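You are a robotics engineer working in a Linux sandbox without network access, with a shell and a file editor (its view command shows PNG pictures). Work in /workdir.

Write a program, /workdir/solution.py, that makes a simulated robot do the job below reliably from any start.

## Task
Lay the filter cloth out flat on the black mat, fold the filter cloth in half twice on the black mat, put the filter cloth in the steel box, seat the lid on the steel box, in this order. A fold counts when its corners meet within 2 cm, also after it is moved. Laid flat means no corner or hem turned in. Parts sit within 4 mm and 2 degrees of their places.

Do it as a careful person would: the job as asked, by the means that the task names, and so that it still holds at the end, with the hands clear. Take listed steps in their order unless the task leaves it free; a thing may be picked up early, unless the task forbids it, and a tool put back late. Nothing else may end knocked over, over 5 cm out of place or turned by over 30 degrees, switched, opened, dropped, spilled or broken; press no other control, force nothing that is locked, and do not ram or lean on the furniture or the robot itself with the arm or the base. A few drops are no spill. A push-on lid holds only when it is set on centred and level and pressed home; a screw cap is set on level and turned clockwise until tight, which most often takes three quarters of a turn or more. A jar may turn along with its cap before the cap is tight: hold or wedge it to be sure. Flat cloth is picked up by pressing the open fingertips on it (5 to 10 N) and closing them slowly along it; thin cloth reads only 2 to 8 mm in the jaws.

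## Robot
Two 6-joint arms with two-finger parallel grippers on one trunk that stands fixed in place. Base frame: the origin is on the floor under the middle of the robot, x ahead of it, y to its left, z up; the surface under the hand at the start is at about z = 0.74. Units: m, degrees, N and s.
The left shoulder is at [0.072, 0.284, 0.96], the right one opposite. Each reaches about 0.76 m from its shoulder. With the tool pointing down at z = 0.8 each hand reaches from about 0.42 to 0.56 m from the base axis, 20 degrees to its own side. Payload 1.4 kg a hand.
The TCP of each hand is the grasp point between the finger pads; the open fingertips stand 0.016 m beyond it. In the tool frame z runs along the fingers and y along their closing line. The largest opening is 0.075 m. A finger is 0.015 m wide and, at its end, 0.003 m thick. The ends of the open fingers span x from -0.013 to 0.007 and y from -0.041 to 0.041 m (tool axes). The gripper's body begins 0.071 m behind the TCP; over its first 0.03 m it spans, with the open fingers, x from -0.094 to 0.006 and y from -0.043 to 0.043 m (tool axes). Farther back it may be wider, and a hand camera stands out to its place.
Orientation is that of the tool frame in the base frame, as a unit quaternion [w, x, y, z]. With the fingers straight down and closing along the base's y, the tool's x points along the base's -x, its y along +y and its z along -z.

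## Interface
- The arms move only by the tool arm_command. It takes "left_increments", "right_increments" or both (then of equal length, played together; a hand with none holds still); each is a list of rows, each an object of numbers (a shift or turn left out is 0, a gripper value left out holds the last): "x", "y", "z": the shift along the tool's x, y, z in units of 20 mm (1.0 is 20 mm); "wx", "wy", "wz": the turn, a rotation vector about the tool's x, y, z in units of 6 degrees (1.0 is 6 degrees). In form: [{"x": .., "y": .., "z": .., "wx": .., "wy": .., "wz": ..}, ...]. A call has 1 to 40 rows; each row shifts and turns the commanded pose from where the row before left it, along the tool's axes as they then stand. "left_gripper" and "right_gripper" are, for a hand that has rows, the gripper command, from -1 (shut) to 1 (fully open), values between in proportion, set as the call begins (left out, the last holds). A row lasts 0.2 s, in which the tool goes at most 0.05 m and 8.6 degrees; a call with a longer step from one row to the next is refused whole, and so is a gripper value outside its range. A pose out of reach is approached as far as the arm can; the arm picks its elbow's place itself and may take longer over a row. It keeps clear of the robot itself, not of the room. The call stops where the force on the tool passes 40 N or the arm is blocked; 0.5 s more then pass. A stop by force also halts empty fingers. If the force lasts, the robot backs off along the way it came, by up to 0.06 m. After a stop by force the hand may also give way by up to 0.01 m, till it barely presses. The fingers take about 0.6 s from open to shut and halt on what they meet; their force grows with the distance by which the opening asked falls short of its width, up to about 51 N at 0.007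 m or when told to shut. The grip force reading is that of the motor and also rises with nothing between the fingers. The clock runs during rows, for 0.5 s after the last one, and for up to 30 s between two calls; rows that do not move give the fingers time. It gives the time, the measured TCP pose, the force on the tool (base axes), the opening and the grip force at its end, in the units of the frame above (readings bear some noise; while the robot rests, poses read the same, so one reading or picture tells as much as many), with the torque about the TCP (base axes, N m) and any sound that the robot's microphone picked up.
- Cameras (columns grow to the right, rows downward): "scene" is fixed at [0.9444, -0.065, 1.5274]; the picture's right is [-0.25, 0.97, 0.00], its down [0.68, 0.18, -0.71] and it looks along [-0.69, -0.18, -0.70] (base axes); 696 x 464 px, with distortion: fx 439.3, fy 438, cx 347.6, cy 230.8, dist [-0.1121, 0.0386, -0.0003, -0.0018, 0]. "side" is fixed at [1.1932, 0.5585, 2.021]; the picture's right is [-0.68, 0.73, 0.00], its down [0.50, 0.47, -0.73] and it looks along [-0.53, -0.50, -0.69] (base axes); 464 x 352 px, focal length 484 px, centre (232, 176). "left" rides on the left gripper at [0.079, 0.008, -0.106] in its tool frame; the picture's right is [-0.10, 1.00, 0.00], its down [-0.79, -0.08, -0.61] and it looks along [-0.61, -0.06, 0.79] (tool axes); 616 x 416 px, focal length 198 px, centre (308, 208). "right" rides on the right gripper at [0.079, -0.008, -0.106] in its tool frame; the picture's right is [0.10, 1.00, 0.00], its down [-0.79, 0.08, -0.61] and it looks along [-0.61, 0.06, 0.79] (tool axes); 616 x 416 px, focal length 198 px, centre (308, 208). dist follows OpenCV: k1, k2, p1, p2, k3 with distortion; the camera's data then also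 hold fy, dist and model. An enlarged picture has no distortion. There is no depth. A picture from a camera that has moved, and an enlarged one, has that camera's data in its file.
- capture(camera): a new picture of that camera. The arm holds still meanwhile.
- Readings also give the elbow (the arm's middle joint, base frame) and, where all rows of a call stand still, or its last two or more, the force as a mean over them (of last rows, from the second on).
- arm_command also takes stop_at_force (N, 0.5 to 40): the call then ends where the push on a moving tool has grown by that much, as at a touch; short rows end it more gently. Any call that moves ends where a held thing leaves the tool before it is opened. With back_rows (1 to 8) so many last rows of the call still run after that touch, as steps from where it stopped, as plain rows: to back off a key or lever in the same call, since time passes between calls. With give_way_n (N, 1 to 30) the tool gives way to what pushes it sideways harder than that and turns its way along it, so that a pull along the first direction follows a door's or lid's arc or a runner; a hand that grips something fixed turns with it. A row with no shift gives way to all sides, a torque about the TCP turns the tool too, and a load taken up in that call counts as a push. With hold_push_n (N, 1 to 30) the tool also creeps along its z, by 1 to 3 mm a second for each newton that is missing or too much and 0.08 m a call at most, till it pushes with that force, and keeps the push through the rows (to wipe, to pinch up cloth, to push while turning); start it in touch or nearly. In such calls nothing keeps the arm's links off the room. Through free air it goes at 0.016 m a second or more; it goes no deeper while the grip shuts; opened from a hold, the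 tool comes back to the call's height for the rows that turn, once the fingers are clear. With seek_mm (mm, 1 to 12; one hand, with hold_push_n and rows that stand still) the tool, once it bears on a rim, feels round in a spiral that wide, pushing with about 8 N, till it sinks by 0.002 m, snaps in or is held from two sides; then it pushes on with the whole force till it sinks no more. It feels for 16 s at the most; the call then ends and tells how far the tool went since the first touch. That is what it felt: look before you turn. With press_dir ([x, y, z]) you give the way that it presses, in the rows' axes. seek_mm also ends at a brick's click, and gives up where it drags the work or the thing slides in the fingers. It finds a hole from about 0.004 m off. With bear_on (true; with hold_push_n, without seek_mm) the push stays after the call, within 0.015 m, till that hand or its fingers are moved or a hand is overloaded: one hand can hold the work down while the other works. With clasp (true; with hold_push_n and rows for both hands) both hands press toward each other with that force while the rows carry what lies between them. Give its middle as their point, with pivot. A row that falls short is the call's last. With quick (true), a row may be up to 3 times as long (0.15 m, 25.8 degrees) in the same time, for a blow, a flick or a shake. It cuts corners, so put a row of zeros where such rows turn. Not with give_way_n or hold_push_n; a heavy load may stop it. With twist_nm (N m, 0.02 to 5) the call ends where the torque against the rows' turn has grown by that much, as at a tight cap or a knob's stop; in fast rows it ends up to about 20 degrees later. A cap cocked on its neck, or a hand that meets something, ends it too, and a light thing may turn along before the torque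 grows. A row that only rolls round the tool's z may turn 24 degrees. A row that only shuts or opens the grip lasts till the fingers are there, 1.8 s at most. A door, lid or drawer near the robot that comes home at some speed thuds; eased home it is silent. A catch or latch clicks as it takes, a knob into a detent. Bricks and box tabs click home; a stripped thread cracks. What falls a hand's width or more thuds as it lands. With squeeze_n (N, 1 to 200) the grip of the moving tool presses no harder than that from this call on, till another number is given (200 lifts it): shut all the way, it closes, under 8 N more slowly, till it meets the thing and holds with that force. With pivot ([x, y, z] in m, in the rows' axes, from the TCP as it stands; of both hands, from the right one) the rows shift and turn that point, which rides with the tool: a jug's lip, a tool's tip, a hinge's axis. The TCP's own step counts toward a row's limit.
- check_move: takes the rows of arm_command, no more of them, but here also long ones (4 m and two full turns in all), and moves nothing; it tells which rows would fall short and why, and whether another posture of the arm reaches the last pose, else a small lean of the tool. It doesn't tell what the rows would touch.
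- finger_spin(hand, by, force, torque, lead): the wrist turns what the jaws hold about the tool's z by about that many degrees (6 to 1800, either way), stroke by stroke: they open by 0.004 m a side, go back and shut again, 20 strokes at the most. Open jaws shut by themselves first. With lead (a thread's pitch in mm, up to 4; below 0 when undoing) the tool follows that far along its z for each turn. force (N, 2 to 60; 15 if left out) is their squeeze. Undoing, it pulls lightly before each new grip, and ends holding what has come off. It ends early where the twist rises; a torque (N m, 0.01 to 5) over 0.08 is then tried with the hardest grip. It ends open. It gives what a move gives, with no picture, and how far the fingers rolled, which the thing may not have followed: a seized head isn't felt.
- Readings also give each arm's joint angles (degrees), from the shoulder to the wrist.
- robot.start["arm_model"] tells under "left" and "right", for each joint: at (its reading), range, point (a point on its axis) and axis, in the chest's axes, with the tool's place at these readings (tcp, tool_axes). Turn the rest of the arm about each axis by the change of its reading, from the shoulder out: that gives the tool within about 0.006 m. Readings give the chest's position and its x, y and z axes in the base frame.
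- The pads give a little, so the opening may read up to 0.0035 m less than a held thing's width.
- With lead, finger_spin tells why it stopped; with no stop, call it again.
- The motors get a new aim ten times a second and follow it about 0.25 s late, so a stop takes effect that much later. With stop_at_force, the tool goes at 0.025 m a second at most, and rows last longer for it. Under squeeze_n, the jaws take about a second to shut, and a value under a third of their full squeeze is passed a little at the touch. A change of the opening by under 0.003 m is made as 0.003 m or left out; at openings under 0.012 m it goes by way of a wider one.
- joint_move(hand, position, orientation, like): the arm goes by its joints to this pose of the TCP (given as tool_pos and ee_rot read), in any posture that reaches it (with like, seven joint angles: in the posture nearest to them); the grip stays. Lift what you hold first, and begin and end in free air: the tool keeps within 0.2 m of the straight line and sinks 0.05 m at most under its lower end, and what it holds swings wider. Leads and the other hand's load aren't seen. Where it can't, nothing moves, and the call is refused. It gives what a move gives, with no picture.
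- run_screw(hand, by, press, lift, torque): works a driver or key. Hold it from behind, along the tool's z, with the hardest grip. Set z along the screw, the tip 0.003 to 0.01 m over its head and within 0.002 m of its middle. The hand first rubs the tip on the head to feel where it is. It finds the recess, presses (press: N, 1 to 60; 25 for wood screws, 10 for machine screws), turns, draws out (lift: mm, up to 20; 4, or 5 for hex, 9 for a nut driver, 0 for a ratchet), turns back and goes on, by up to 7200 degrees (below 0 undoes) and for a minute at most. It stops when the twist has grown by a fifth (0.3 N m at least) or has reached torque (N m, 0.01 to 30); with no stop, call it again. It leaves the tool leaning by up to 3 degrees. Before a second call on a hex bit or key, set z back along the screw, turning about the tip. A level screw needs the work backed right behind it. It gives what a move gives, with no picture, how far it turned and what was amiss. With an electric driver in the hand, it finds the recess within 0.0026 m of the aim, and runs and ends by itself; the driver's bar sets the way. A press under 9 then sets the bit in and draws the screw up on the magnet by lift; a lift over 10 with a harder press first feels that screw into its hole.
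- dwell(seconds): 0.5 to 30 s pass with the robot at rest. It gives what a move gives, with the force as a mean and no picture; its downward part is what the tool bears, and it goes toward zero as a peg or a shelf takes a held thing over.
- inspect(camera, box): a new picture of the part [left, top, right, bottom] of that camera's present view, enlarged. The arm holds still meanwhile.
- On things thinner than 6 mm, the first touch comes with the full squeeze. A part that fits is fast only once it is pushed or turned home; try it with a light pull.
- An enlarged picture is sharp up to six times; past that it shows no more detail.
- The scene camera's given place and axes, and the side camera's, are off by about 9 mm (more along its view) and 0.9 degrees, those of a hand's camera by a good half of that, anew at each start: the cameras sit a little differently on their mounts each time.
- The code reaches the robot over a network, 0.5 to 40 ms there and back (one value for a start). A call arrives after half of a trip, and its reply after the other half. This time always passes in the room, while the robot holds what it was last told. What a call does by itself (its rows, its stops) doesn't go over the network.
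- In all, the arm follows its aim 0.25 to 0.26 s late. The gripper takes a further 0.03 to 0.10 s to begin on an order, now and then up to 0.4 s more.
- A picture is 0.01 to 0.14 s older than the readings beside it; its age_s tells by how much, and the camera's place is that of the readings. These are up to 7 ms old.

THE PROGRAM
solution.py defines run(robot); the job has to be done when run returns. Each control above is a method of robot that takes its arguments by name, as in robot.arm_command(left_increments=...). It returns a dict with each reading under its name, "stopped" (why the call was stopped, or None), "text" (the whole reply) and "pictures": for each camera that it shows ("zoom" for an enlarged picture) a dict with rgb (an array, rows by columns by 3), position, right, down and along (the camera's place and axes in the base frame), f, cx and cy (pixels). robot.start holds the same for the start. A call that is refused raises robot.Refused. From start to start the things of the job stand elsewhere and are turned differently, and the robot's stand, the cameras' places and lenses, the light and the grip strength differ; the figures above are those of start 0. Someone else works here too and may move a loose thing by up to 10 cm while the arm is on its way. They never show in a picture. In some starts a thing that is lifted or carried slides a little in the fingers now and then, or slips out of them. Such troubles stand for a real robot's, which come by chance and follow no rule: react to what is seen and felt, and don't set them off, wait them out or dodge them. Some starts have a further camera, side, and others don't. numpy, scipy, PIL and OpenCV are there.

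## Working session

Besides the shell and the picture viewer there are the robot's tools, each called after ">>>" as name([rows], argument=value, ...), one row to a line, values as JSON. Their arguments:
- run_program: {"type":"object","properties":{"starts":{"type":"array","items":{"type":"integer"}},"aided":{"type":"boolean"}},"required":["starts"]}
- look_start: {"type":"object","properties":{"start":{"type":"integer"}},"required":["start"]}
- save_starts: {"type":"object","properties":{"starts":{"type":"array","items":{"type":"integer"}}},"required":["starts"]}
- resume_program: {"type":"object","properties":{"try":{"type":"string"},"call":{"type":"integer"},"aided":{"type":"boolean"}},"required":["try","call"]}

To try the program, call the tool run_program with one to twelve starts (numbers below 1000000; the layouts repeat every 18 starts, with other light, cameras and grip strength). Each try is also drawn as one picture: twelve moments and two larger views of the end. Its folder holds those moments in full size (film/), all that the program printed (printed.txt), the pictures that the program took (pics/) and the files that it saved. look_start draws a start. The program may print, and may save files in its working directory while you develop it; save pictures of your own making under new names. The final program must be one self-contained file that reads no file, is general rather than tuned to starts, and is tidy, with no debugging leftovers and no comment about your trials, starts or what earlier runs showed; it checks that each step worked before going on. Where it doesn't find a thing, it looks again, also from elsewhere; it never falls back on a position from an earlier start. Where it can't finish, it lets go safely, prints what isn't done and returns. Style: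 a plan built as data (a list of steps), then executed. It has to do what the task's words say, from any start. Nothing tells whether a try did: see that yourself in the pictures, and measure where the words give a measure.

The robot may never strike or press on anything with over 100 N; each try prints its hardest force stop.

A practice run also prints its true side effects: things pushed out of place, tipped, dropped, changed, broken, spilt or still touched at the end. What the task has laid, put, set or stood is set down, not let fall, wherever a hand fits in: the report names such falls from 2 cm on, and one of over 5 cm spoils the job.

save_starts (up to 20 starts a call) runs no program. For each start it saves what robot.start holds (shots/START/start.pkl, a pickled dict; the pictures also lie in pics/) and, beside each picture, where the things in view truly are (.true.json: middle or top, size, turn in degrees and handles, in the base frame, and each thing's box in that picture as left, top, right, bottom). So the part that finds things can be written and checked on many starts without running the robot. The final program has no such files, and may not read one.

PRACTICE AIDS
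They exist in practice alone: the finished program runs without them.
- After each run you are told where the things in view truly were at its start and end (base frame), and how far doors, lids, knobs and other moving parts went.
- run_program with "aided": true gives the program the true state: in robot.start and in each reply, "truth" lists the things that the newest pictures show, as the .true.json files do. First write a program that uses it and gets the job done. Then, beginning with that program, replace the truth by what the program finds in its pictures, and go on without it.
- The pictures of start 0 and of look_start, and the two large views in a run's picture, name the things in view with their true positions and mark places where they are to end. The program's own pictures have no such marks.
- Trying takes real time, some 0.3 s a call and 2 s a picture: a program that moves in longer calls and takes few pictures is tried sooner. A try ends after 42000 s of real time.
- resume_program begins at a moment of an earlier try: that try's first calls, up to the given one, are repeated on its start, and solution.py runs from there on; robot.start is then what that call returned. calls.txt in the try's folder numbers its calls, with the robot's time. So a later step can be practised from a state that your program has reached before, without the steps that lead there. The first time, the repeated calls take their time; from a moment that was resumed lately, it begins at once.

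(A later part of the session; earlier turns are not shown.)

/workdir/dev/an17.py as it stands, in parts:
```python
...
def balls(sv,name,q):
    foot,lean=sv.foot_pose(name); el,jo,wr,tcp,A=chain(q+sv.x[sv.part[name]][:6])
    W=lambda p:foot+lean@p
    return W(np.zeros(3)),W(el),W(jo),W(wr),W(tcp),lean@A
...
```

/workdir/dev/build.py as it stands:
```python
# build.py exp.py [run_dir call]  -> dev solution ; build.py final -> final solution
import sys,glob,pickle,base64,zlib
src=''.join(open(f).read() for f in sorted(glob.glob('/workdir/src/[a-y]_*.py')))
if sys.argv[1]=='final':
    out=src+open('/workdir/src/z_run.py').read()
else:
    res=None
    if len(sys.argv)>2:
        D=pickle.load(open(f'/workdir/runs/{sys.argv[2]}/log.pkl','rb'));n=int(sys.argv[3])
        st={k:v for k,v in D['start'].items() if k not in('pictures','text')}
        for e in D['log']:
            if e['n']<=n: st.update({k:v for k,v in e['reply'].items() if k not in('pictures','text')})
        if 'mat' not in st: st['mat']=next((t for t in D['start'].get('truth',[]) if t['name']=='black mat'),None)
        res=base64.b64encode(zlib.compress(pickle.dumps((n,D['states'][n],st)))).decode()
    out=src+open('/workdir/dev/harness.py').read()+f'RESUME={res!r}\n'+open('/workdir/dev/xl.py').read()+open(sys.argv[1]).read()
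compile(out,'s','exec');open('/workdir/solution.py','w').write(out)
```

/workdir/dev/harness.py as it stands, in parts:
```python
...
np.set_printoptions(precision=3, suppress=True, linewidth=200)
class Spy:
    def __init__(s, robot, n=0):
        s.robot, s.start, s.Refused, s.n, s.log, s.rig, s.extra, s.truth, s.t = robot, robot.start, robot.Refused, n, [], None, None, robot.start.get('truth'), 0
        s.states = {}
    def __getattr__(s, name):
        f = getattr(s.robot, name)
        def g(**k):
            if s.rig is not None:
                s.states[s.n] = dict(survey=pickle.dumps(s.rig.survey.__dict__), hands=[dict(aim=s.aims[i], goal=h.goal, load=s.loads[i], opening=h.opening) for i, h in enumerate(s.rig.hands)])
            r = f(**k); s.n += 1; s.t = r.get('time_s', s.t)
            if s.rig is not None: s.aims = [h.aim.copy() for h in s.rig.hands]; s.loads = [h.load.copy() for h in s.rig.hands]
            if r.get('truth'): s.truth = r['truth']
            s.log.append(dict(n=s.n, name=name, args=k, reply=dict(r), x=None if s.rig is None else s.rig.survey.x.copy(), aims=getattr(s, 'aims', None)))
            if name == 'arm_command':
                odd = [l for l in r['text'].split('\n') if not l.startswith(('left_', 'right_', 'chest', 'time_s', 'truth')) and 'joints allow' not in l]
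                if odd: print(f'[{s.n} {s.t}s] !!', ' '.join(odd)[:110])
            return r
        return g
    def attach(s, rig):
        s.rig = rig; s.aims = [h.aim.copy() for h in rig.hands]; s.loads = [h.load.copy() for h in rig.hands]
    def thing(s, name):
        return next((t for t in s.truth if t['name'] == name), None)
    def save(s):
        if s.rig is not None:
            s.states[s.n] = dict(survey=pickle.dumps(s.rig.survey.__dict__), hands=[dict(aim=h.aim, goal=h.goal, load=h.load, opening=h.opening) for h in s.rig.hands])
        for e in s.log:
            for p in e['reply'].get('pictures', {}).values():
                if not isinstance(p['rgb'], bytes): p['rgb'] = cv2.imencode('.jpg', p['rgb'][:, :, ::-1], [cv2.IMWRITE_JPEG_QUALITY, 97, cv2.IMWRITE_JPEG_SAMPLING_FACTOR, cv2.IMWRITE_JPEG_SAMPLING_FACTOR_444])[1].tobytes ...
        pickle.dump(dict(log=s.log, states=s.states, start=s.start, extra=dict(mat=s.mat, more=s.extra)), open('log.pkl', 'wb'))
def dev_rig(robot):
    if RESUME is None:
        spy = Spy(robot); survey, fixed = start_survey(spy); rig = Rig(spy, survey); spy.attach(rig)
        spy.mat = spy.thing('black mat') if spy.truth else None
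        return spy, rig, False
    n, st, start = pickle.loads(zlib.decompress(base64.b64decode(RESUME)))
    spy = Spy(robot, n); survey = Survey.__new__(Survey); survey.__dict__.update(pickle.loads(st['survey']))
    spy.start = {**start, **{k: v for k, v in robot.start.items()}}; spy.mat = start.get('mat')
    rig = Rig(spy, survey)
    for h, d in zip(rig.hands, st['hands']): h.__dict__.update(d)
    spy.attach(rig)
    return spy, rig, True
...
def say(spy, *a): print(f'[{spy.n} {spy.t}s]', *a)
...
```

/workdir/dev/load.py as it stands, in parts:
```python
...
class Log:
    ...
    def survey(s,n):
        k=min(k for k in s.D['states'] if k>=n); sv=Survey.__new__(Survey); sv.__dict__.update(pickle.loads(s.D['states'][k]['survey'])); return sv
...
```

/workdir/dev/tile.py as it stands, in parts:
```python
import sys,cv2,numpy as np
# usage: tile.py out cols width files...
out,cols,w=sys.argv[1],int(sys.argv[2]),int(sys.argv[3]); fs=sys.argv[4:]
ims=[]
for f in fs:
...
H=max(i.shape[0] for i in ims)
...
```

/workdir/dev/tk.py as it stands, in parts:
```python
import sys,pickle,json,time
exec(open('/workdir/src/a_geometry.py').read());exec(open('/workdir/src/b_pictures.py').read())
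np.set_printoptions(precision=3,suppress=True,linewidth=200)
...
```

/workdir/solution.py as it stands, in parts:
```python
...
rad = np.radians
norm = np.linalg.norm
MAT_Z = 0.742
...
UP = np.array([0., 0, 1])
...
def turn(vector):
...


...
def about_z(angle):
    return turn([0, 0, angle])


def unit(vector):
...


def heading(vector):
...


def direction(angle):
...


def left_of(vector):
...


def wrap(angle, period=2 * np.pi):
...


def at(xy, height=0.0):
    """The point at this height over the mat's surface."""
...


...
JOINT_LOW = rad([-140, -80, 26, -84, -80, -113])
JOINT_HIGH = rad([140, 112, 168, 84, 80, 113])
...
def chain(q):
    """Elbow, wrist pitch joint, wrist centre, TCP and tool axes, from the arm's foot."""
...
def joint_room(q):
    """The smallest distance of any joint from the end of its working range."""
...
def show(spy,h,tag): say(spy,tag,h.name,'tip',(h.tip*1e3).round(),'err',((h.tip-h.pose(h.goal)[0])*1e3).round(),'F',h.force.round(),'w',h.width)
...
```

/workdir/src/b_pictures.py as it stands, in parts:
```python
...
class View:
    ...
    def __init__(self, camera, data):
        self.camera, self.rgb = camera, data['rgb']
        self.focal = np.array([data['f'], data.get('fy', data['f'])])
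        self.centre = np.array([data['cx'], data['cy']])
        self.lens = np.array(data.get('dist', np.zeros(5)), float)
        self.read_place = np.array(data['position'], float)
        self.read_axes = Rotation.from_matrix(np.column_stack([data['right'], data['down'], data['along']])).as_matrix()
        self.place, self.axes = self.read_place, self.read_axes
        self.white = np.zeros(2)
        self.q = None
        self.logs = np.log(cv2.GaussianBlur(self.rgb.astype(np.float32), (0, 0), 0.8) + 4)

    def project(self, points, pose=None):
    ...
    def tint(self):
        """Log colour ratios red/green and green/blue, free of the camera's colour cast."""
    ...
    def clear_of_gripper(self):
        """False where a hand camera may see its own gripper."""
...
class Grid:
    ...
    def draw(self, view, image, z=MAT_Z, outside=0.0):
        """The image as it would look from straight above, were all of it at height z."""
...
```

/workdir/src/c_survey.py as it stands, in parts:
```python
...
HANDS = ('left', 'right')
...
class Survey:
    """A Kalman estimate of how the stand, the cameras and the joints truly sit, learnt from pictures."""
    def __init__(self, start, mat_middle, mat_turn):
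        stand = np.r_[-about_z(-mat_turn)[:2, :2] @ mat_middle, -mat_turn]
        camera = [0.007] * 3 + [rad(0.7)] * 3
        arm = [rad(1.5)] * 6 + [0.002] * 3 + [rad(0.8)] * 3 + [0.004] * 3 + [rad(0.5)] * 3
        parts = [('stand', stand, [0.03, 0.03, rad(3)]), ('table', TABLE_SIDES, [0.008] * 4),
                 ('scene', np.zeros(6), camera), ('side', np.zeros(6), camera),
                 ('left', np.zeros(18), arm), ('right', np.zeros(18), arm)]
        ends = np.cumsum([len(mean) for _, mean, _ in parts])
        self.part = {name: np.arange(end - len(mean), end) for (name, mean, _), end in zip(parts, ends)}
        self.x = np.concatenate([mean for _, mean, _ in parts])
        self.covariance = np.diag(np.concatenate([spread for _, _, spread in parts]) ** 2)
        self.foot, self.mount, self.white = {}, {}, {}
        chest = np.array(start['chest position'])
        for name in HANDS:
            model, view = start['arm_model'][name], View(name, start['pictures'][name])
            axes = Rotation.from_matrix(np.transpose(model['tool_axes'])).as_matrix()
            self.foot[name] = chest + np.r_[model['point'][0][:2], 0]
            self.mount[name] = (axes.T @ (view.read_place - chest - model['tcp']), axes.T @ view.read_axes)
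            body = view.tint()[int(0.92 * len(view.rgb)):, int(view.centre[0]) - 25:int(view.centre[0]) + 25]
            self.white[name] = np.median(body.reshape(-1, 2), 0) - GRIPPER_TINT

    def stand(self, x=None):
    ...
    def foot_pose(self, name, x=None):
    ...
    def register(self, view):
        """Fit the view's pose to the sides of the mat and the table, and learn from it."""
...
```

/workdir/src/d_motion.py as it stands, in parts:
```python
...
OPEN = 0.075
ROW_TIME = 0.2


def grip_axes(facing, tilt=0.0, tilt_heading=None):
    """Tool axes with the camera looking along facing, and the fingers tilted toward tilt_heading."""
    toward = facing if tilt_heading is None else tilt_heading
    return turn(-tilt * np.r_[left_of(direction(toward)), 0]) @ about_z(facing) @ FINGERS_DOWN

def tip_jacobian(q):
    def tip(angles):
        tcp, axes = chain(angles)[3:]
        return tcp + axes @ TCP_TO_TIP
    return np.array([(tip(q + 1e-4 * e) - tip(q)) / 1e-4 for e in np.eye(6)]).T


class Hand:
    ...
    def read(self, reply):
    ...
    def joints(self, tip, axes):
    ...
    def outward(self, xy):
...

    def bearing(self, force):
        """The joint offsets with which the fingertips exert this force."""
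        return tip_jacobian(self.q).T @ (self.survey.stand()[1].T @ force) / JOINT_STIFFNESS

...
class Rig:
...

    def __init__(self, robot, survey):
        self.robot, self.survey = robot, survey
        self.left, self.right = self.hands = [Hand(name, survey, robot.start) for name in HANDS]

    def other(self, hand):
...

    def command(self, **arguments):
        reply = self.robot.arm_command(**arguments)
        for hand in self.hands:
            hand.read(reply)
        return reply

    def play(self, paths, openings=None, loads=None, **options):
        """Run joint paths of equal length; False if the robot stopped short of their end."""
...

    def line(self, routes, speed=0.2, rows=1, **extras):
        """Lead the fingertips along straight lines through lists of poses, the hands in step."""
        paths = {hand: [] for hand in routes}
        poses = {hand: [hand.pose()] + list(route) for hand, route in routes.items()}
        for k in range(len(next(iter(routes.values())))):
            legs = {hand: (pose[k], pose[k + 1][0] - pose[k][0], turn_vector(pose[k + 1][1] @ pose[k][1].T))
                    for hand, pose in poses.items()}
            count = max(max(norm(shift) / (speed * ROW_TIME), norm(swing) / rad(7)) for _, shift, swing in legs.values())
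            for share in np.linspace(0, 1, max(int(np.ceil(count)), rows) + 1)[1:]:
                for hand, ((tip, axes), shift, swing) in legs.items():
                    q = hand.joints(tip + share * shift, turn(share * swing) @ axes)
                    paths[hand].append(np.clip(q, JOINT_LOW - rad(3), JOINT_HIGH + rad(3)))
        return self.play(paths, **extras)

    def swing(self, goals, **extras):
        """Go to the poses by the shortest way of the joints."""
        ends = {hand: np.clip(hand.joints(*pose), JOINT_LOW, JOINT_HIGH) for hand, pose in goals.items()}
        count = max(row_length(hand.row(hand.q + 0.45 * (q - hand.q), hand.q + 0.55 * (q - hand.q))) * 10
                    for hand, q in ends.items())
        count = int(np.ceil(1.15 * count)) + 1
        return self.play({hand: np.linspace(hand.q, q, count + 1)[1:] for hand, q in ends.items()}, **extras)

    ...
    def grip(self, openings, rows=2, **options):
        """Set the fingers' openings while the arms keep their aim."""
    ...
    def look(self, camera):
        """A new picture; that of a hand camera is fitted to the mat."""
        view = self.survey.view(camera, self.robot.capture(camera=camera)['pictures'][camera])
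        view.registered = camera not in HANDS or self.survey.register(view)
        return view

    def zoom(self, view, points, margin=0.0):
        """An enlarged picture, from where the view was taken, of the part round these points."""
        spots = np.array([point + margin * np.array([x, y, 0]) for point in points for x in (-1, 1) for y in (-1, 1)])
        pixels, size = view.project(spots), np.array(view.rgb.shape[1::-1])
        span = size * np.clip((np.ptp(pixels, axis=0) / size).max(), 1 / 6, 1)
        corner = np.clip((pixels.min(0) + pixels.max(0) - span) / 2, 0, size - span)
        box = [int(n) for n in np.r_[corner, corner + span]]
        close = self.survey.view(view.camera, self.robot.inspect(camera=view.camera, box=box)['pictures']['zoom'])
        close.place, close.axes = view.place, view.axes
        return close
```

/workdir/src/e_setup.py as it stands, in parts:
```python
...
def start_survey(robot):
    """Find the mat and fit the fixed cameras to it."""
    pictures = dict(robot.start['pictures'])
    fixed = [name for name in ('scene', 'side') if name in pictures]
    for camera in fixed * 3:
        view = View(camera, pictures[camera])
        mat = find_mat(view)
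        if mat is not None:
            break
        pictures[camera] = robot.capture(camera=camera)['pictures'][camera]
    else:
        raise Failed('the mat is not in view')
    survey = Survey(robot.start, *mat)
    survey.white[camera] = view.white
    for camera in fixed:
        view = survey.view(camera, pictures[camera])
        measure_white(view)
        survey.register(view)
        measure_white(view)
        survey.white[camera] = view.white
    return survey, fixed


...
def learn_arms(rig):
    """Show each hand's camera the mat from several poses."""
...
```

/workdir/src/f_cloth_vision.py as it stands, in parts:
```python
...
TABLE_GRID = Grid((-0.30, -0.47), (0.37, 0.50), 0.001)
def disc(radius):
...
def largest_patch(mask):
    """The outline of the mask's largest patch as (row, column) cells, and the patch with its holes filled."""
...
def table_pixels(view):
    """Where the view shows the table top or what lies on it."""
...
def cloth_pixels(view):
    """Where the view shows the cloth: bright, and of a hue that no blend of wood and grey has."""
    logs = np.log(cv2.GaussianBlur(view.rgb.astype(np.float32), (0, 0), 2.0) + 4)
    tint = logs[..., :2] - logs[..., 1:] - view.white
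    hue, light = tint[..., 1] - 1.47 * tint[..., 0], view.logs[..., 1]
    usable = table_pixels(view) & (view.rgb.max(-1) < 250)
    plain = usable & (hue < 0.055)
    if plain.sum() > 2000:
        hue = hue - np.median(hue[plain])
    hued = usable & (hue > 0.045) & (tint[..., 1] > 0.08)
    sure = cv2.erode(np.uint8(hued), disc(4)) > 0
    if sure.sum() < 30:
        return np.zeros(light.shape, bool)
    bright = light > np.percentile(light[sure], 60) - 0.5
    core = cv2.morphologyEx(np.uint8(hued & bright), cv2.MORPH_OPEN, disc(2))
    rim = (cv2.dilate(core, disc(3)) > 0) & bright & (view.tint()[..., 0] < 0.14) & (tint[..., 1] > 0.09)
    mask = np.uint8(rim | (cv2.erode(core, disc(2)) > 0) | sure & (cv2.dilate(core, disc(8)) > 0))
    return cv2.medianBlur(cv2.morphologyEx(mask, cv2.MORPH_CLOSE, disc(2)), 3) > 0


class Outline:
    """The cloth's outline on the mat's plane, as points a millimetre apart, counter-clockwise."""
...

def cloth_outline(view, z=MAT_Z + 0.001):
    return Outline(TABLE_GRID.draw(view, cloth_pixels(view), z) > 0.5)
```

View /workdir/dev/t.png

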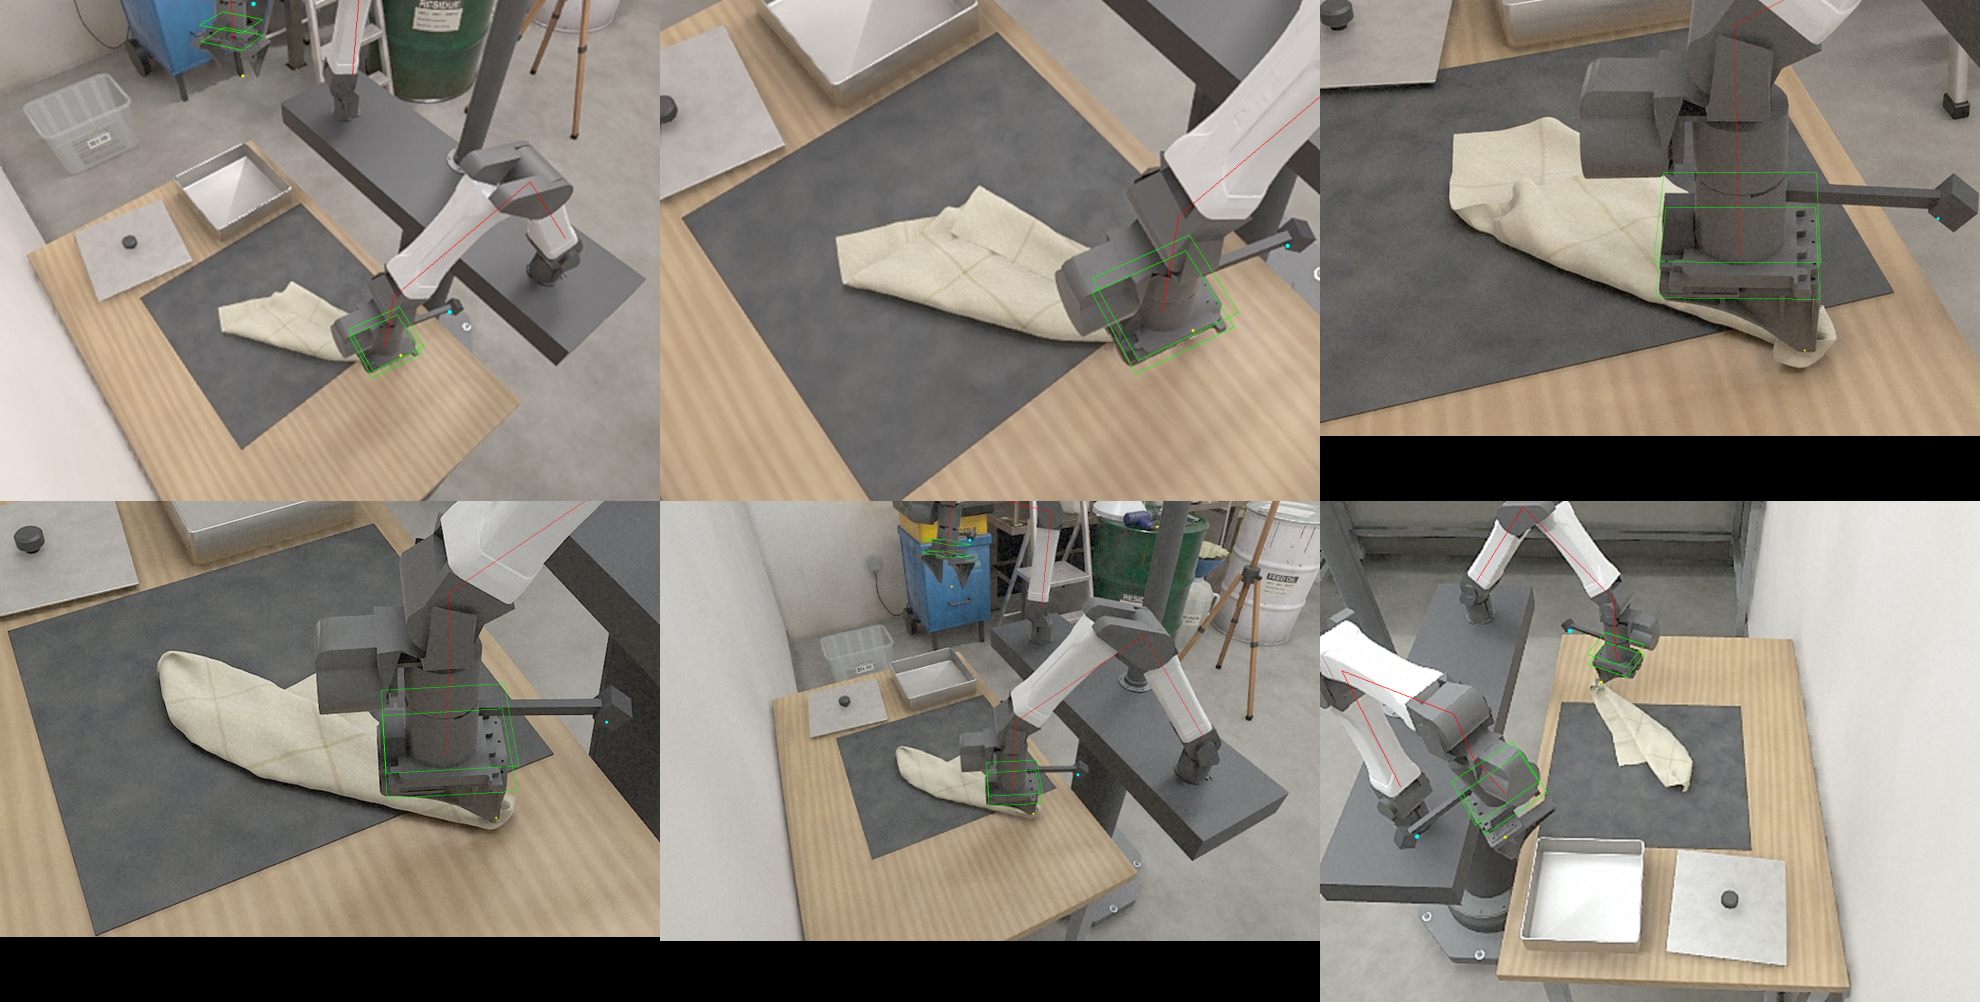

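```bash
cd /workdir; python3 - <<'E'
s=open('src/d_motion.py').read()
s=s.replace('''    def bearing(self, force):''','''    def balls(self, q=None):
        """Balls (x, y, z, radius) that cover the arm; the last eight are the hand."""
        q = (self.q if q is None else q) + self.survey.x[self.survey.part[self.name]][:6]
        elbow, joint, wrist, tcp, axes = chain(q)
        motor = wrist + 0.055 * np.cross(about_z(q[0])[:, 1], unit(joint - wrist))
        centres = np.vstack([np.linspace(0 * elbow, elbow, 6), np.linspace(elbow, joint, 6), wrist, motor,
                             tcp + GRIPPER_BALLS[:, :3] @ axes.T])
        foot, lean = self.survey.foot_pose(self.name)
        return np.c_[foot + centres @ lean.T, np.r_[np.full(14, 0.042), GRIPPER_BALLS[:, 3]]]

    def bearing(self, force):''')
s=s.replace('''ROW_TIME = 0.2
''','''ROW_TIME = 0.2
GRIPPER_BALLS = np.array([[-0.044, 0, -0.12, 0.04], [-0.066, 0, -0.085, 0.045], [-0.022, 0, -0.085, 0.045],
                          [0.04, 0, -0.105, 0.014], [0.085, 0, -0.112, 0.021], [-0.02, 0, -0.045, 0.032],
                          [-0.008, 0, -0.015, 0.02], [-0.003, 0, 0.005, 0.012]])
PLATE = np.array([[-0.12, -0.41, 0.84], [0.15, 0.41, 0.90]])
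''')
old=s[s.index("    def line(self, routes"):s.index("    def swing(self")]
new='''    def line(self, routes, speed=0.2, rows=1, **extras):
        """Lead the fingertips along straight lines through lists of poses, the hands in step."""
        paths = {hand: [] for hand in routes}
        stops = {hand: [(hand.tip, hand.q)] + [(tip, within_range(hand.joints(tip, axes))) for tip, axes in route]
                 for hand, route in routes.items()}
        for k in range(len(next(iter(routes.values())))):
            legs = {hand: stop[k] + stop[k + 1] for hand, stop in stops.items()}
            count = max(max(norm(end - tip) / (speed * ROW_TIME), np.abs(end_q - q).max() / rad(12))
                        for tip, q, end, end_q in legs.values())
            for share in np.linspace(0, 1, max(int(np.ceil(count)), rows) + 1)[1:]:
                for hand, (tip, q, end, end_q) in legs.items():
                    axes = hand.pose(q + share * (end_q - q))[1]
                    paths[hand].append(within_range(hand.joints(tip + share * (end - tip), axes)))
        return self.play(paths, **extras)

'''
s=s.replace(old,new)
s=s.replace('''def tip_jacobian(q):''','''def within_range(q):
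    return np.clip(q, JOINT_LOW - rad(3), JOINT_HIGH + rad(3))


def gap_between(balls, others):
    return (norm(balls[:, None, :3] - others[:, :3], axis=2) - balls[:, 3:] - others[:, 3]).min()


def tip_jacobian(q):''')
s=s.replace('''    def command(self, **arguments):''','''    def plate_gap(self, balls):
        """How far these balls stay from the plate that carries the shoulders."""
        shift, swing = self.survey.stand()
        centres = (balls[:, :3] - shift) @ swing
        return (norm(centres - np.clip(centres, *PLATE), axis=1) - balls[:, 3]).min()

    def hidden(self, view):
        """Where the robot may stand between the camera and the table."""
        mask = np.uint8(~view.clear_of_gripper())
        shift, swing = self.survey.stand()
        plate = np.array([[x, y, z] for x in np.linspace(*PLATE[:, 0], 3) for y in np.linspace(*PLATE[:, 1], 9)
                          for z in PLATE[:, 2]]) @ swing.T + shift
        plate = plate[(plate - view.place) @ view.axes[:, 2] > 0.05]
        if len(plate):
            cv2.fillConvexPoly(mask, cv2.convexHull(np.int32(view.project(plate))), 1)
        for hand in self.hands:
            for ball in hand.balls()[:0 if hand.name == view.camera else None]:
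                depth = (ball[:3] - view.place) @ view.axes[:, 2]
                if depth > 0.1:
                    radius = (ball[3] + 0.022) * view.focal[0] * norm(ball[:3] - view.place) / depth ** 2
                    cv2.circle(mask, tuple(int(n) for n in view.project(ball[:3])), int(radius), 1, -1)
        return mask > 0

    def command(self, **arguments):''')
s=s.replace('''        view.registered = camera not in HANDS or self.survey.register(view)
        return view''','''        view.registered = camera not in HANDS or self.survey.register(view)
        view.hidden = self.hidden(view)
        return view''')
s=s.replace('''        close.place, close.axes = view.place, view.axes
''','''        close.place, close.axes = view.place, view.axes
        close.hidden = self.hidden(close)
''')
s=s.replace('''    def __init__(self, robot, survey):
        self.robot, self.survey = robot, survey
''','''    def __init__(self, robot, survey):
        self.robot, self.survey = robot, survey
        self.fixed = survey.fixed
''')
open('src/d_motion.py','w').write(s)

s=open('src/e_setup.py').read()
s=s.replace('''        survey.white[camera] = view.white
    return survey, fixed''','''        survey.white[camera] = view.white
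        survey.fixed[camera] = view.lens_only()
    return survey''')
open('src/e_setup.py','w').write(s)
s=open('src/c_survey.py').read()
s=s.replace("self.foot, self.mount, self.white = {}, {}, {}","self.foot, self.mount, self.white, self.fixed = {}, {}, {}, {}")
open('src/c_survey.py','w').write(s)
s=open('src/e_setup.py').read()
s=s.replace("survey.fixed[camera] = view.lens_only()","survey.fixed[camera] = pictures[camera]")
open('src/e_setup.py','w').write(s)
s=open('src/d_motion.py').read()
s=s.replace("        self.fixed = survey.fixed\n","")
s+='''
    def fixed_views(self, points, margin=0.0):
        """Enlarged pictures of these points from the cameras that stand in the room."""
        return [self.zoom(self.survey.view(*start), points, margin) for start in self.survey.fixed.items()]
'''
open('src/d_motion.py','w').write(s)
s=open('dev/harness.py').read()
s=s.replace("survey, fixed = start_survey(spy)","survey = start_survey(spy)")
s=s.replace("survey=pickle.dumps(s.rig.survey.__dict__)","survey=pack(s.rig.survey)")
s=s.replace("class Spy:","""def pack(sv):
    d = dict(sv.__dict__); d['fixed'] = {k: {**v, 'rgb': v['rgb'].shape} for k, v in d['fixed'].items()}
    return pickle.dumps(d)
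def unpack(b):
    sv = Survey.__new__(Survey); sv.__dict__.update(pickle.loads(b))
    sv.fixed = {k: {**v, 'rgb': np.zeros(v['rgb'], np.uint8)} for k, v in sv.fixed.items()}
    return sv
class Spy:""")
s=s.replace("survey = Survey.__new__(Survey); survey.__dict__.update(pickle.loads(st['survey']))","survey = unpack(st['survey'])")
open('dev/harness.py','w').write(s)

s=open('src/f_cloth_vision.py').read()
s=s.replace("usable = table_pixels(view) & (view.rgb.max(-1) < 250)","usable = table_pixels(view) & (view.rgb[..., 2] < 246)")
s=s.replace("hued = usable & (hue > 0.045) & (tint[..., 1] > 0.08)","hued = usable & (hue > 0.045) & (tint[..., 1] > 0.08) & ((view.rgb[..., 0] < 248) | (tint[..., 1] < 0.25))")
s=s[:s.index("def cloth_outline")]+'''def cloth_outline(views):
    """The outline of what some view shows as cloth and no view shows as bare."""
    cloth, bare = False, False
    for view in views:
        pixels = cloth_pixels(view)
        shown = TABLE_GRID.draw(view, pixels, MAT_Z + 0.001) > 0.5
        filled = largest_patch(shown)[1]
        cloth, bare = cloth | filled, bare | (TABLE_GRID.draw(view, ~view.hidden, MAT_Z + 0.001) > 0.9) & ~filled
    return Outline(cv2.morphologyEx(np.uint8(cloth & ~bare), cv2.MORPH_OPEN, disc(1)))
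'''
open('src/f_cloth_vision.py','w').write(s)
s=open('src/b_pictures.py').read()
s=s.replace("        self.q = None\n","        self.q, self.hidden = None, np.zeros(self.rgb.shape[:2], bool)\n")
open('src/b_pictures.py','w').write(s)
E
cat > src/g_cloth_hands.py <<'E'


# ---------------------------------------------------------------- handling the cloth

CLOTH_SIDE = 0.30
SCOOP_OPENING = 0.04
SCOOP_MARGIN = 0.006
HOVER = 0.09
HOLDING = 0.0011


def carry_axes(hand, tip, facing, least=0.0):
    """Axes as upright as the arm can hold them at this place, facing as nearly as the wrist allows."""
    way = hand.outward(tip)
    best = (-np.inf,)
    for tilt in np.arange(least, rad(95), rad(3)):
        roll = wrap(facing - way)
        for _ in range(3):
            axes = grip_axes(way + roll, tilt, way)
            q = hand.joints(tip, axes)
            roll -= q[5] - np.clip(q[5], JOINT_LOW[5] + rad(5), JOINT_HIGH[5] - rad(5))
        if joint_room(q) > rad(3):
            return axes
        best = max(best, (joint_room(q), axes), key=lambda option: option[0])
    return best[1]


def carry_pose(hand, xy, height, facing, least=0.0):
    return at(xy, height), carry_axes(hand, at(xy, height), facing, least)


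def watch_pose(hand, xy):
    """A pose high by the shoulder from which the hand's camera sees this place clear of the fingers."""
    way, far = hand.outward(xy), norm(xy - hand.foot[:2])
    tilt = np.clip(np.arctan2(far - 0.13, 0.45) - rad(8), rad(12), rad(45))
    return carry_pose(hand, hand.foot[:2] + 0.24 * direction(way), 0.33, way, tilt)


def look_at_cloth(rig, xy=(0.0, 0.02), margin=0.23):
    """With both hands out of the way, the cloth's outline from all cameras."""
    xy = np.array(xy)
    rig.swing({hand: watch_pose(hand, xy) for hand in rig.hands})
    views = rig.fixed_views([at(xy)], margin) + [rig.look(hand.name) for hand in rig.hands]
    return cloth_outline(views)


class Scoop:
    """A grasp in which one finger sweeps over the mat and turns the cloth's edge up against the other."""

    def __init__(self, hand, xy, inward, facing, thickness):
        self.hand, self.xy, self.inward, self.facing, self.thickness = hand, xy, inward, facing, thickness
        self.middle = xy + inward * (SCOOP_OPENING / 2 - SCOOP_MARGIN)
        lean = turn(-np.r_[left_of(inward), 0] * thickness / SCOOP_OPENING)
        for self.tilt in rad(np.arange(0, 43, 2)):
            self.axes = lean @ grip_axes(facing, self.tilt)
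            self.q = hand.joints(at(self.middle), self.axes)
            self.possible = joint_room(self.q) > rad(3)
            if self.possible:
                break

    def pose(self, height):
        return at(self.middle, height + 0.005 * np.sin(self.tilt) + self.thickness / 2), self.axes

    def hover(self):
        tip = at(self.middle, HOVER)
        for tilt in self.tilt + rad(np.arange(0, 20, 2)):
            if joint_room(self.hand.joints(tip, grip_axes(self.facing, tilt))) > rad(1):
                break
        return tip, grip_axes(self.facing, tilt)

    def moved(self, xy, inward):
        swing = wrap(heading(inward) - heading(self.inward))
        return Scoop(self.hand, xy, inward, self.facing + swing, self.thickness)


def scoop_options(rig, hand, xy, inward, thickness=0.001, swings=(0, 15, -15, 30, -30)):
    """The scoops of this edge that the hand can make, each with a cost."""
    options = []
    for swing in rad(swings):
        for side in (1, -1):
            way = heading(inward) + swing
            scoop = Scoop(hand, xy, direction(way), way + side * np.pi / 2, thickness)
            if scoop.possible and rig.plate_gap(hand.balls(scoop.q)[-10:]) > 0.015:
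                scoop.swing = swing
                scoop.cost = (swing / rad(25)) ** 2 + (scoop.tilt / rad(30)) ** 2
                options.append(scoop)
    return sorted(options, key=lambda scoop: scoop.cost)


def aim_at_corner(rig, scoop):
    """The scoop, corrected by a close look at its corner; None if that is gone."""
    corners = [c for c in cloth_outline([rig.look(scoop.hand.name)]).corners()
               if norm(c.xy - scoop.xy) < 0.025 and c.inward @ scoop.inward > 0.3]
    if not corners:
        return None
    corner = min(corners, key=lambda c: norm(c.xy - scoop.xy))
    return scoop.moved(corner.xy, scoop.inward)


def take(rig, scoops, force=7.0):
    """Press the open fingers down, shut them slowly, and tell which hands hold cloth."""
    hands = [scoop.hand for scoop in scoops]
    rig.line({s.hand: [s.pose(0.02)] for s in scoops}, rows=3, openings=dict.fromkeys(hands, SCOOP_OPENING))
    rig.line({s.hand: [s.pose(-0.003)] for s in scoops}, speed=0.04)
    rig.play({hand: [hand.goal] for hand in hands}, loads={hand: hand.bearing(-force * UP) for hand in hands})
    for s in scoops:
        s.note = f'z{(s.hand.tip[2] - MAT_Z) * 1e3:.1f} along {(s.hand.tip[:2] - s.middle) @ s.inward * 1e3:.0f} lean {np.degrees(s.hand.pose()[1][2, 1] * np.sign(s.axes[:2, 1] @ s.inward)):.1f} F{s.hand.force[2]:.0f}'
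    rig.grip(dict.fromkeys(hands, 0.0), rows=5, squeeze_n=30)
    rig.line({s.hand: [s.pose(0.015)] for s in scoops}, speed=0.1)
    for s in scoops:
        print(f'take {s.hand.name} at {s.xy} in {np.degrees(heading(s.inward)):.0f} tilt {np.degrees(s.tilt):.0f} {s.note} w {s.hand.width * 1e3:.1f}')
    return [hand for hand in hands if hand.width > HOLDING]


def let_go(rig, outwards):
    """Open the fingers and draw them away from the cloth, each hand along its own way."""
    rig.grip(dict.fromkeys(outwards, 0.03), rows=2)
    routes = {}
    for hand, way in outwards.items():
        tip, axes = hand.pose()
        routes[hand] = [(tip + np.r_[0.015 * way, 0.02], axes),
                        carry_pose(hand, tip[:2] + 0.02 * way, HOVER, facing_of(hand))]
    rig.line(routes, speed=0.12)


def facing_of(hand):
    """The facing that the hand would have if it were stood upright."""
    return hand.outward(hand.balls()[12]) + hand.q[5]
E
cat > dev/x4.py <<'E'
def pick(spy,rig,hand,c,want=None):
    opts=scoop_options(rig,hand,c.xy,c.inward)
    if want is not None: opts.sort(key=lambda s:s.cost+2*(wrap(s.facing-want)/rad(90))**2)
    return opts[0] if opts else None
def grab(spy,rig,scoops):
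    for k in range(3):
        rig.line({s.hand:[s.hover()] for s in scoops},speed=.25,openings={s.hand:SCOOP_OPENING for s in scoops})
        scoops=[aim_at_corner(rig,s) or s for s in scoops]
        held=take(rig,scoops); scoops=[s for s in scoops if s.hand not in held]
        if not scoops: return True
    return False
def lay(spy,rig,xe,yc,fl=rad(45),fr=rad(-45)):
    L,R=rig.hands; a,b=L.tip,R.tip; d=norm(a-b); m=(a+b)[:2]/2; th=heading(a-b)
    f0={h:facing_of(h) for h in rig.hands}; f1={L:fl,R:fr}; sg={L:1,R:-1}
    top=np.array([xe+.37,yc])
    def poses(m,th,d,h,share,least=0): return {k:carry_pose(k,m+sg[k]*d/2*direction(th),h,f0[k]+share*(f1[k]-f0[k]),least) for k in rig.hands}
    def go(ps,**k): return rig.line({h:[p[h] for p in ps] for h in rig.hands},**k)
    if not go([poses(m+s*(top-m)*s,th+s*wrap(np.pi/2-th),d*.97,.02+.33*s**.7,s) for s in(.25,.5,.75,1)]): return
    for k in range(7):
        d=norm(L.tip-R.tip); go([poses(top,np.pi/2,d+.03,.35,1)],speed=.05); d2=norm(L.tip-R.tip)
        print(f' stretch {d:.3f}->{d2:.3f}',end='')
        if d2-d<.018: break
    print(); rig.fixed_views([at(top,.35),at(top,0)],.15)
    d=d2+.005
    go([poses(np.array([xe+x,yc]),np.pi/2,d,h,1) for x,h in((.31,.29),(.2,.18),(.12,.09),(.06,.03),(0,.009))],speed=.15)
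    show(spy,L,'laid'); show(spy,R,'laid')
    let_go(rig,{L:unit([-1,1]),R:unit([-1,-1])})
def report(spy,rig,o):
    T=spy.thing('filter cloth') or {}
    say(spy,f'area {o.area/.09:.2f} open',T.get('lies_open'),[(np.round(c.xy*1e3).astype(int).tolist(),round(c.doubt)) for c in o.corners()])
def experiment(spy,rig,resumed):
    L,R=rig.hands
    learn_arms(rig)
    o=look_at_cloth(rig,(-.08,.28),.17); report(spy,rig,o)
    cs=sorted(o.corners(),key=lambda c:c.doubt); s=next(s for s in(pick(spy,rig,L,c) for c in cs) if s)
    if not grab(spy,rig,[s]): return
    f=L.outward((0,0))
    rig.line({L:[carry_pose(L,(-.05,.12),.25,facing_of(L)),carry_pose(L,(.06,-.14),.46,f)]})
    rig.line({L:[carry_pose(L,xy,h,f) for xy,h in(((.04,-.08),.38),((-.09,.19),.09),((-.13,.27),.01))]},speed=.15)
    let_go(rig,{L:unit([-.5,1])})
    for it in range(3):
        o=look_at_cloth(rig,(0,.05),.25); report(spy,rig,o)
        C=corners(spy,rig)[:,:2]; print('true',(C*1e3).round().astype(int).tolist())
        cs=o.corners(); ids=[int(norm(C-c.xy,axis=1).argmin()) if norm(C-c.xy,axis=1).min()<.02 else None for c in cs]
        best=None
        for a,i in zip(cs,ids):
            for b,j in zip(cs,ids):
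                if a is b or (a.xy-b.xy)[1]<.08: continue
                d=norm(a.xy-b.xy); adj=i is not None and j is not None and (i-j)%2==1
                cost=(0 if adj and d>.18 else 10+20*abs(d-.35)+2*(i is None and j is None))+.02*(a.doubt+b.doubt)
                if best is None or cost<best[0]:
                    sa,sb=pick(spy,rig,L,a,rad(45)),pick(spy,rig,R,b,rad(-45))
                    if sa and sb: best=(cost,sa,sb,i,j)
        print('pair',best[0],best[3:])
        if not grab(spy,rig,list(best[1:3])): return
        lay(spy,rig,-.16,.04)
        if best[0]<10: break
    o=look_at_cloth(rig); report(spy,rig,o); C=corners(spy,rig)[:,:2]; print('true',(C*1e3).round().astype(int).tolist())
E
python3 dev/build.py dev/x4.py
cat > dev/fake.py <<'E'
# offline dry run of solution.py: a perfect robot with the start's pictures
exec(open('/workdir/solution.py').read())
import sys
class Fake:
    Refused=Exception
    def __init__(s,n): s.start=pickle.load(open(f'/workdir/shots/{n}/start.pkl','rb')); import json; s.start['truth']=json.load(open(f'/workdir/shots/{n}/pics/000_scene.true.json'))['things']
r=Fake(int(sys.argv[1])); spy,rig,_=dev_rig(r)
L,R=rig.hands
for h in rig.hands:
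    for xy in((0,.02),(-.08,.28)):
        p=watch_pose(h,np.array(xy)); print(h.name,p[0],np.degrees(h.joints(*p)))
    for f in (45,-135,0,135):
        for xy,hh in(((.2,.1),.35),((-.16,.1),0.01)):
            p=carry_pose(h,xy,hh,rad(f)); q=h.joints(*p); h.q=q; print(f,np.degrees(q),round(np.degrees(facing_of(h))),round(rig.plate_gap(h.balls(q)[-10:]),3))
E
python3 dev/fake.py 5
```

```text
left [-0.223  0.184  1.072] [-36.139 -24.431 101.611  70.125  -0.      0.   ]
left [-0.179  0.294  1.072] [ -7.632 -14.817  92.212  79.611  -0.     -0.   ]
45 [-15.56   45.6    36.616  37.858  -3.819  62.927] 47 0.419
45 [-34.12   32.618 113.937  33.446  -0.     79.285] 45 0.085
-135 [ -24.587   43.261   42.034   40.794    3.733 -107.927] -133 0.423
-135 [-48.424  31.748 115.47   32.782  -0.    -86.411] -135 0.076
0 [-18.29   42.215  43.334  28.46   -1.536  19.452] 1 0.39
0 [-36.873  37.228 105.669  37.103  -0.     37.038] 0 0.06
135 [-15.32   43.644  41.169  41.277  -3.762 106.519] 91 0.446
135 [-34.137  29.968 118.582  31.45   -0.    101.442] 67 0.113
right [-0.222 -0.136  1.072] [ 35.254 -24.013 101.203  70.536   0.      0.   ]
right [-0.293 -0.069  1.072] [ 58.746 -32.764 109.771  61.917  -0.     -0.   ]
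45 [32.395 55.927 29.595 16.48  -1.047 13.617] 46 0.415
45 [54.63  62.68  57.23  60.09  -0.    -9.465] 45 0.085
-135 [  27.045   53.173   38.201   19.679    3.995 -106.858] -80 0.425
-135 [ 60.793  49.486  82.812  47.702  -0.    103.803] 164 0.059
0 [ 29.006  54.465  33.521  14.024   2.268 -30.678] -2 0.388
0 [ 51.297  58.074  66.253  55.674  -0.    -51.132] 0 0.06
135 [ 35.695  54.232  35.51   21.314  -4.079 102.271] 138 0.391
135 [60.75  54.191 73.785 52.024 -0.    74.415] 135 0.076
```

```bash
cd /workdir; sed -i 's/        roll = wrap(facing - way)/        roll = np.clip(facing - way, JOINT_LOW[5], JOINT_HIGH[5])/' src/g_cloth_hands.py; python3 dev/build.py dev/x4.py
```

```text
(no output)
```

>>> run_program(starts=[5,7], aided=true)

```text
start 5: the program ran to its end; ended at 104 s after 77 calls; force stops 0; side effects: none; picture: runs/007_start5/film.png
truly, at the start (base frame, m): filter cloth middle [0.428, 0.245, 0.755], its own corners [[0.451, 0.319, 0.742], [0.494, 0.209, 0.741], [0.464, 0.128, 0.743], [0.287, 0.281, 0.741]], 29% lying open; black mat top [0.48, -0.02, 0.742], turned -90.0 degrees; cloth box top [0.38, -0.337, 0.744], turned -90.0 degrees; steel lid middle [0.647, -0.348, 0.757], turned 171.0 degrees; steel box middle [0.38, -0.337, 0.765], turned -90.0 degrees
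truly, at the end (base frame, m): filter cloth middle [0.429, 0.04, 0.747], its own corners [[0.577, 0.198, 0.742], [0.548, -0.116, 0.747], [0.331, -0.102, 0.782], [0.364, 0.181, 0.754]], 72% lying open; black mat top [0.48, -0.02, 0.742], turned -90.0 degrees; cloth box top [0.379, -0.339, 0.744], turned -90.0 degrees; steel lid middle [0.647, -0.348, 0.757], turned 171.0 degrees; steel box middle [0.379, -0.339, 0.765], turned -90.0 degrees
[17 14.6s] area 0.31 open 0.29 [([-102, 161], 4), ([-16, 150], 4), ([12, 226], 4), ([2, 277], 21), ([17, 319], 16), ([-69, 362], 8), ([-194, 301], 2)]
take left at [-0.195  0.301] in -20 tilt 0 z-3.0 along -8 lean -0.1 F12 w 1.9
[33 43.1s] area 0.47 open 0.45 [([-122, 61], 14), ([-107, -1], 9), ([71, -69], 1), ([-160, 272], 31)]
true [[-49, 52], [70, -71], [-45, 2], [-161, 282]]
pair 11.859177713295656 (3, 1)
take left at [-0.159  0.288] in -53 tilt 0 z-2.8 along -6 lean 0.4 F11 w 2.5
take right at [ 0.071 -0.069] in 113 tilt 16 z4.7 along 2 lean 1.3 F11 w 2.5
 stretch 0.378->0.405 stretch 0.405->0.422
[48 67.3s] laid left tip [-164.  247.  749.] err [-4. -6. -2.] F [ 5. -1. -2.] w 0.0025
[48 67.3s] laid right tip [-162. -168.  749.] err [-2.  6. -2.] F [ 5.  2. -2.] w 0.0023
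[55 73.5s] area 0.46 open 0.44 [([-189, -149], 442), ([29, 52], 4), ([-144, 244], 120)]
true [[30, 46], [-186, -153], [32, 52], [-125, 240]]
pair 2.482362603256899 (3, 2)
take left at [-0.164  0.243] in -97 tilt 0 z-3.2 along -2 lean 1.0 F10 w 1.7
take right at [0.029 0.052] in 166 tilt 22 z6.3 along 1 lean 1.3 F12 w 1.9
 stretch 0.240->0.255
[69 97.0s] laid left tip [-161.  164.  750.] err [-1. -6. -1.] F [ 6. -2. -2.] w 0.0017
[69 97.0s] laid right tip [-161.  -82.  752.] err [-1.  7.  1.] F [ 5.  4. -3.] w 0.0019
[76 103.6s] area 0.81 open 0.72 [([-170, -73], 19), ([91, 219], 7), ([-149, 198], 13)]
true [[97, 218], [68, -96], [-149, -82], [-116, 201]]

start 7: the program ran to its end; ended at 111 s after 81 calls; force stops 0; side effects: none; picture: runs/007_start7/film.png
truly, at the start (base frame, m): filter cloth middle [0.343, 0.367, 0.756], its own corners [[0.364, 0.458, 0.742], [0.421, 0.341, 0.741], [0.404, 0.249, 0.741], [0.205, 0.378, 0.741]], 30% lying open; black mat top [0.43, 0.03, 0.742], turned -90.0 degrees; cloth box top [0.33, -0.287, 0.744], turned -90.0 degrees; steel lid middle [0.623, -0.29, 0.757], turned -103.0 degrees; steel box middle [0.33, -0.287, 0.765], turned -90.0 degrees
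truly, at the end (base frame, m): filter cloth middle [0.352, 0.102, 0.747], its own corners [[0.457, 0.137, 0.745], [0.54, 0.007, 0.743], [0.297, -0.067, 0.752], [0.285, 0.216, 0.755]], 64% lying open; black mat top [0.43, 0.03, 0.742], turned -90.0 degrees; cloth box top [0.33, -0.288, 0.744], turned -90.0 degrees; steel lid middle [0.623, -0.29, 0.757], turned -103.0 degrees; steel box middle [0.33, -0.288, 0.765], turned -90.0 degrees
[17 14.2s] area 0.32 open 0.3 [([-105, 222], 12), ([-25, 219], 5), ([-9, 313], 3), ([-29, 422], 10), ([-65, 428], 4), ([-147, 414], 7), ([-223, 349], 3)]
take left at [-0.226  0.349] in -20 tilt 0 z-2.5 along -6 lean 0.1 F13 w 2.3
[33 42.2s] area 0.44 open 0.45 [([-88, 3], 5), ([80, -67], 1), ([108, 12], 10), ([-156, 266], 16)]
true [[-66, 8], [80, -68], [-87, 3], [-132, 273]]
pair 11.488508103554059 (None, 1)
take left at [-0.156  0.281] in -47 tilt 0 z-2.2 along -1 lean 1.1 F17 w 2.3
take right at [ 0.082 -0.069] in 97 tilt 10 z-0.4 along 0 lean 1.3 F11 w 2.1
 stretch 0.374->0.402 stretch 0.402->0.421 stretch 0.421->0.432
[49 69.1s] laid left tip [-160.  251.  750.] err [-0. -8. -1.] F [ 4. -3. -2.] w 0.0023
[49 69.1s] laid right tip [-159. -171.  752.] err [1. 7. 1.] F [ 5.  1. -1.] w 0.0021
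[56 76.4s] area 0.37 open 0.36 [([-176, -168], 24), ([-150, -166], 16), ([2, 53], 1), ([-145, 234], 7), ([-176, 198], 11)]
true [[-45, 28], [-173, -176], [4, 54], [-146, 235]]
pair 0.15164643138177555 (3, 2)
take left at [-0.142  0.232] in -88 tilt 0 z-1.2 along -1 lean 1.0 F15 w 2.1
take right at [0.005 0.052] in -147 tilt 0 z-2.0 along 4 lean 2.2 F10 w 1.9
 stretch 0.214->0.239 stretch 0.239->0.261 stretch 0.261->0.280 stretch 0.280->0.284
[73 103.4s] laid left tip [-161.  175.  751.] err [-1. -9.  0.] F [ 3. -1. -2.] w 0.0021
[73 103.4s] laid right tip [-160.  -98.  751.] err [0. 6. 0.] F [ 4.  3. -3.] w 0.0019
[80 110.5s] area 0.69 open 0.64 [([-164, -96], 2), ([106, -24], 2), ([40, 178], 2), ([-162, 189], 126)]
true [[27, 107], [110, -23], [-133, -97], [-145, 186]]
```

```bash
cd /workdir; python3 dev/tile.py dev/t.png 6 330 runs/007_start{5,7}/pics/*zoom*.png
```

```text
(no output)
```

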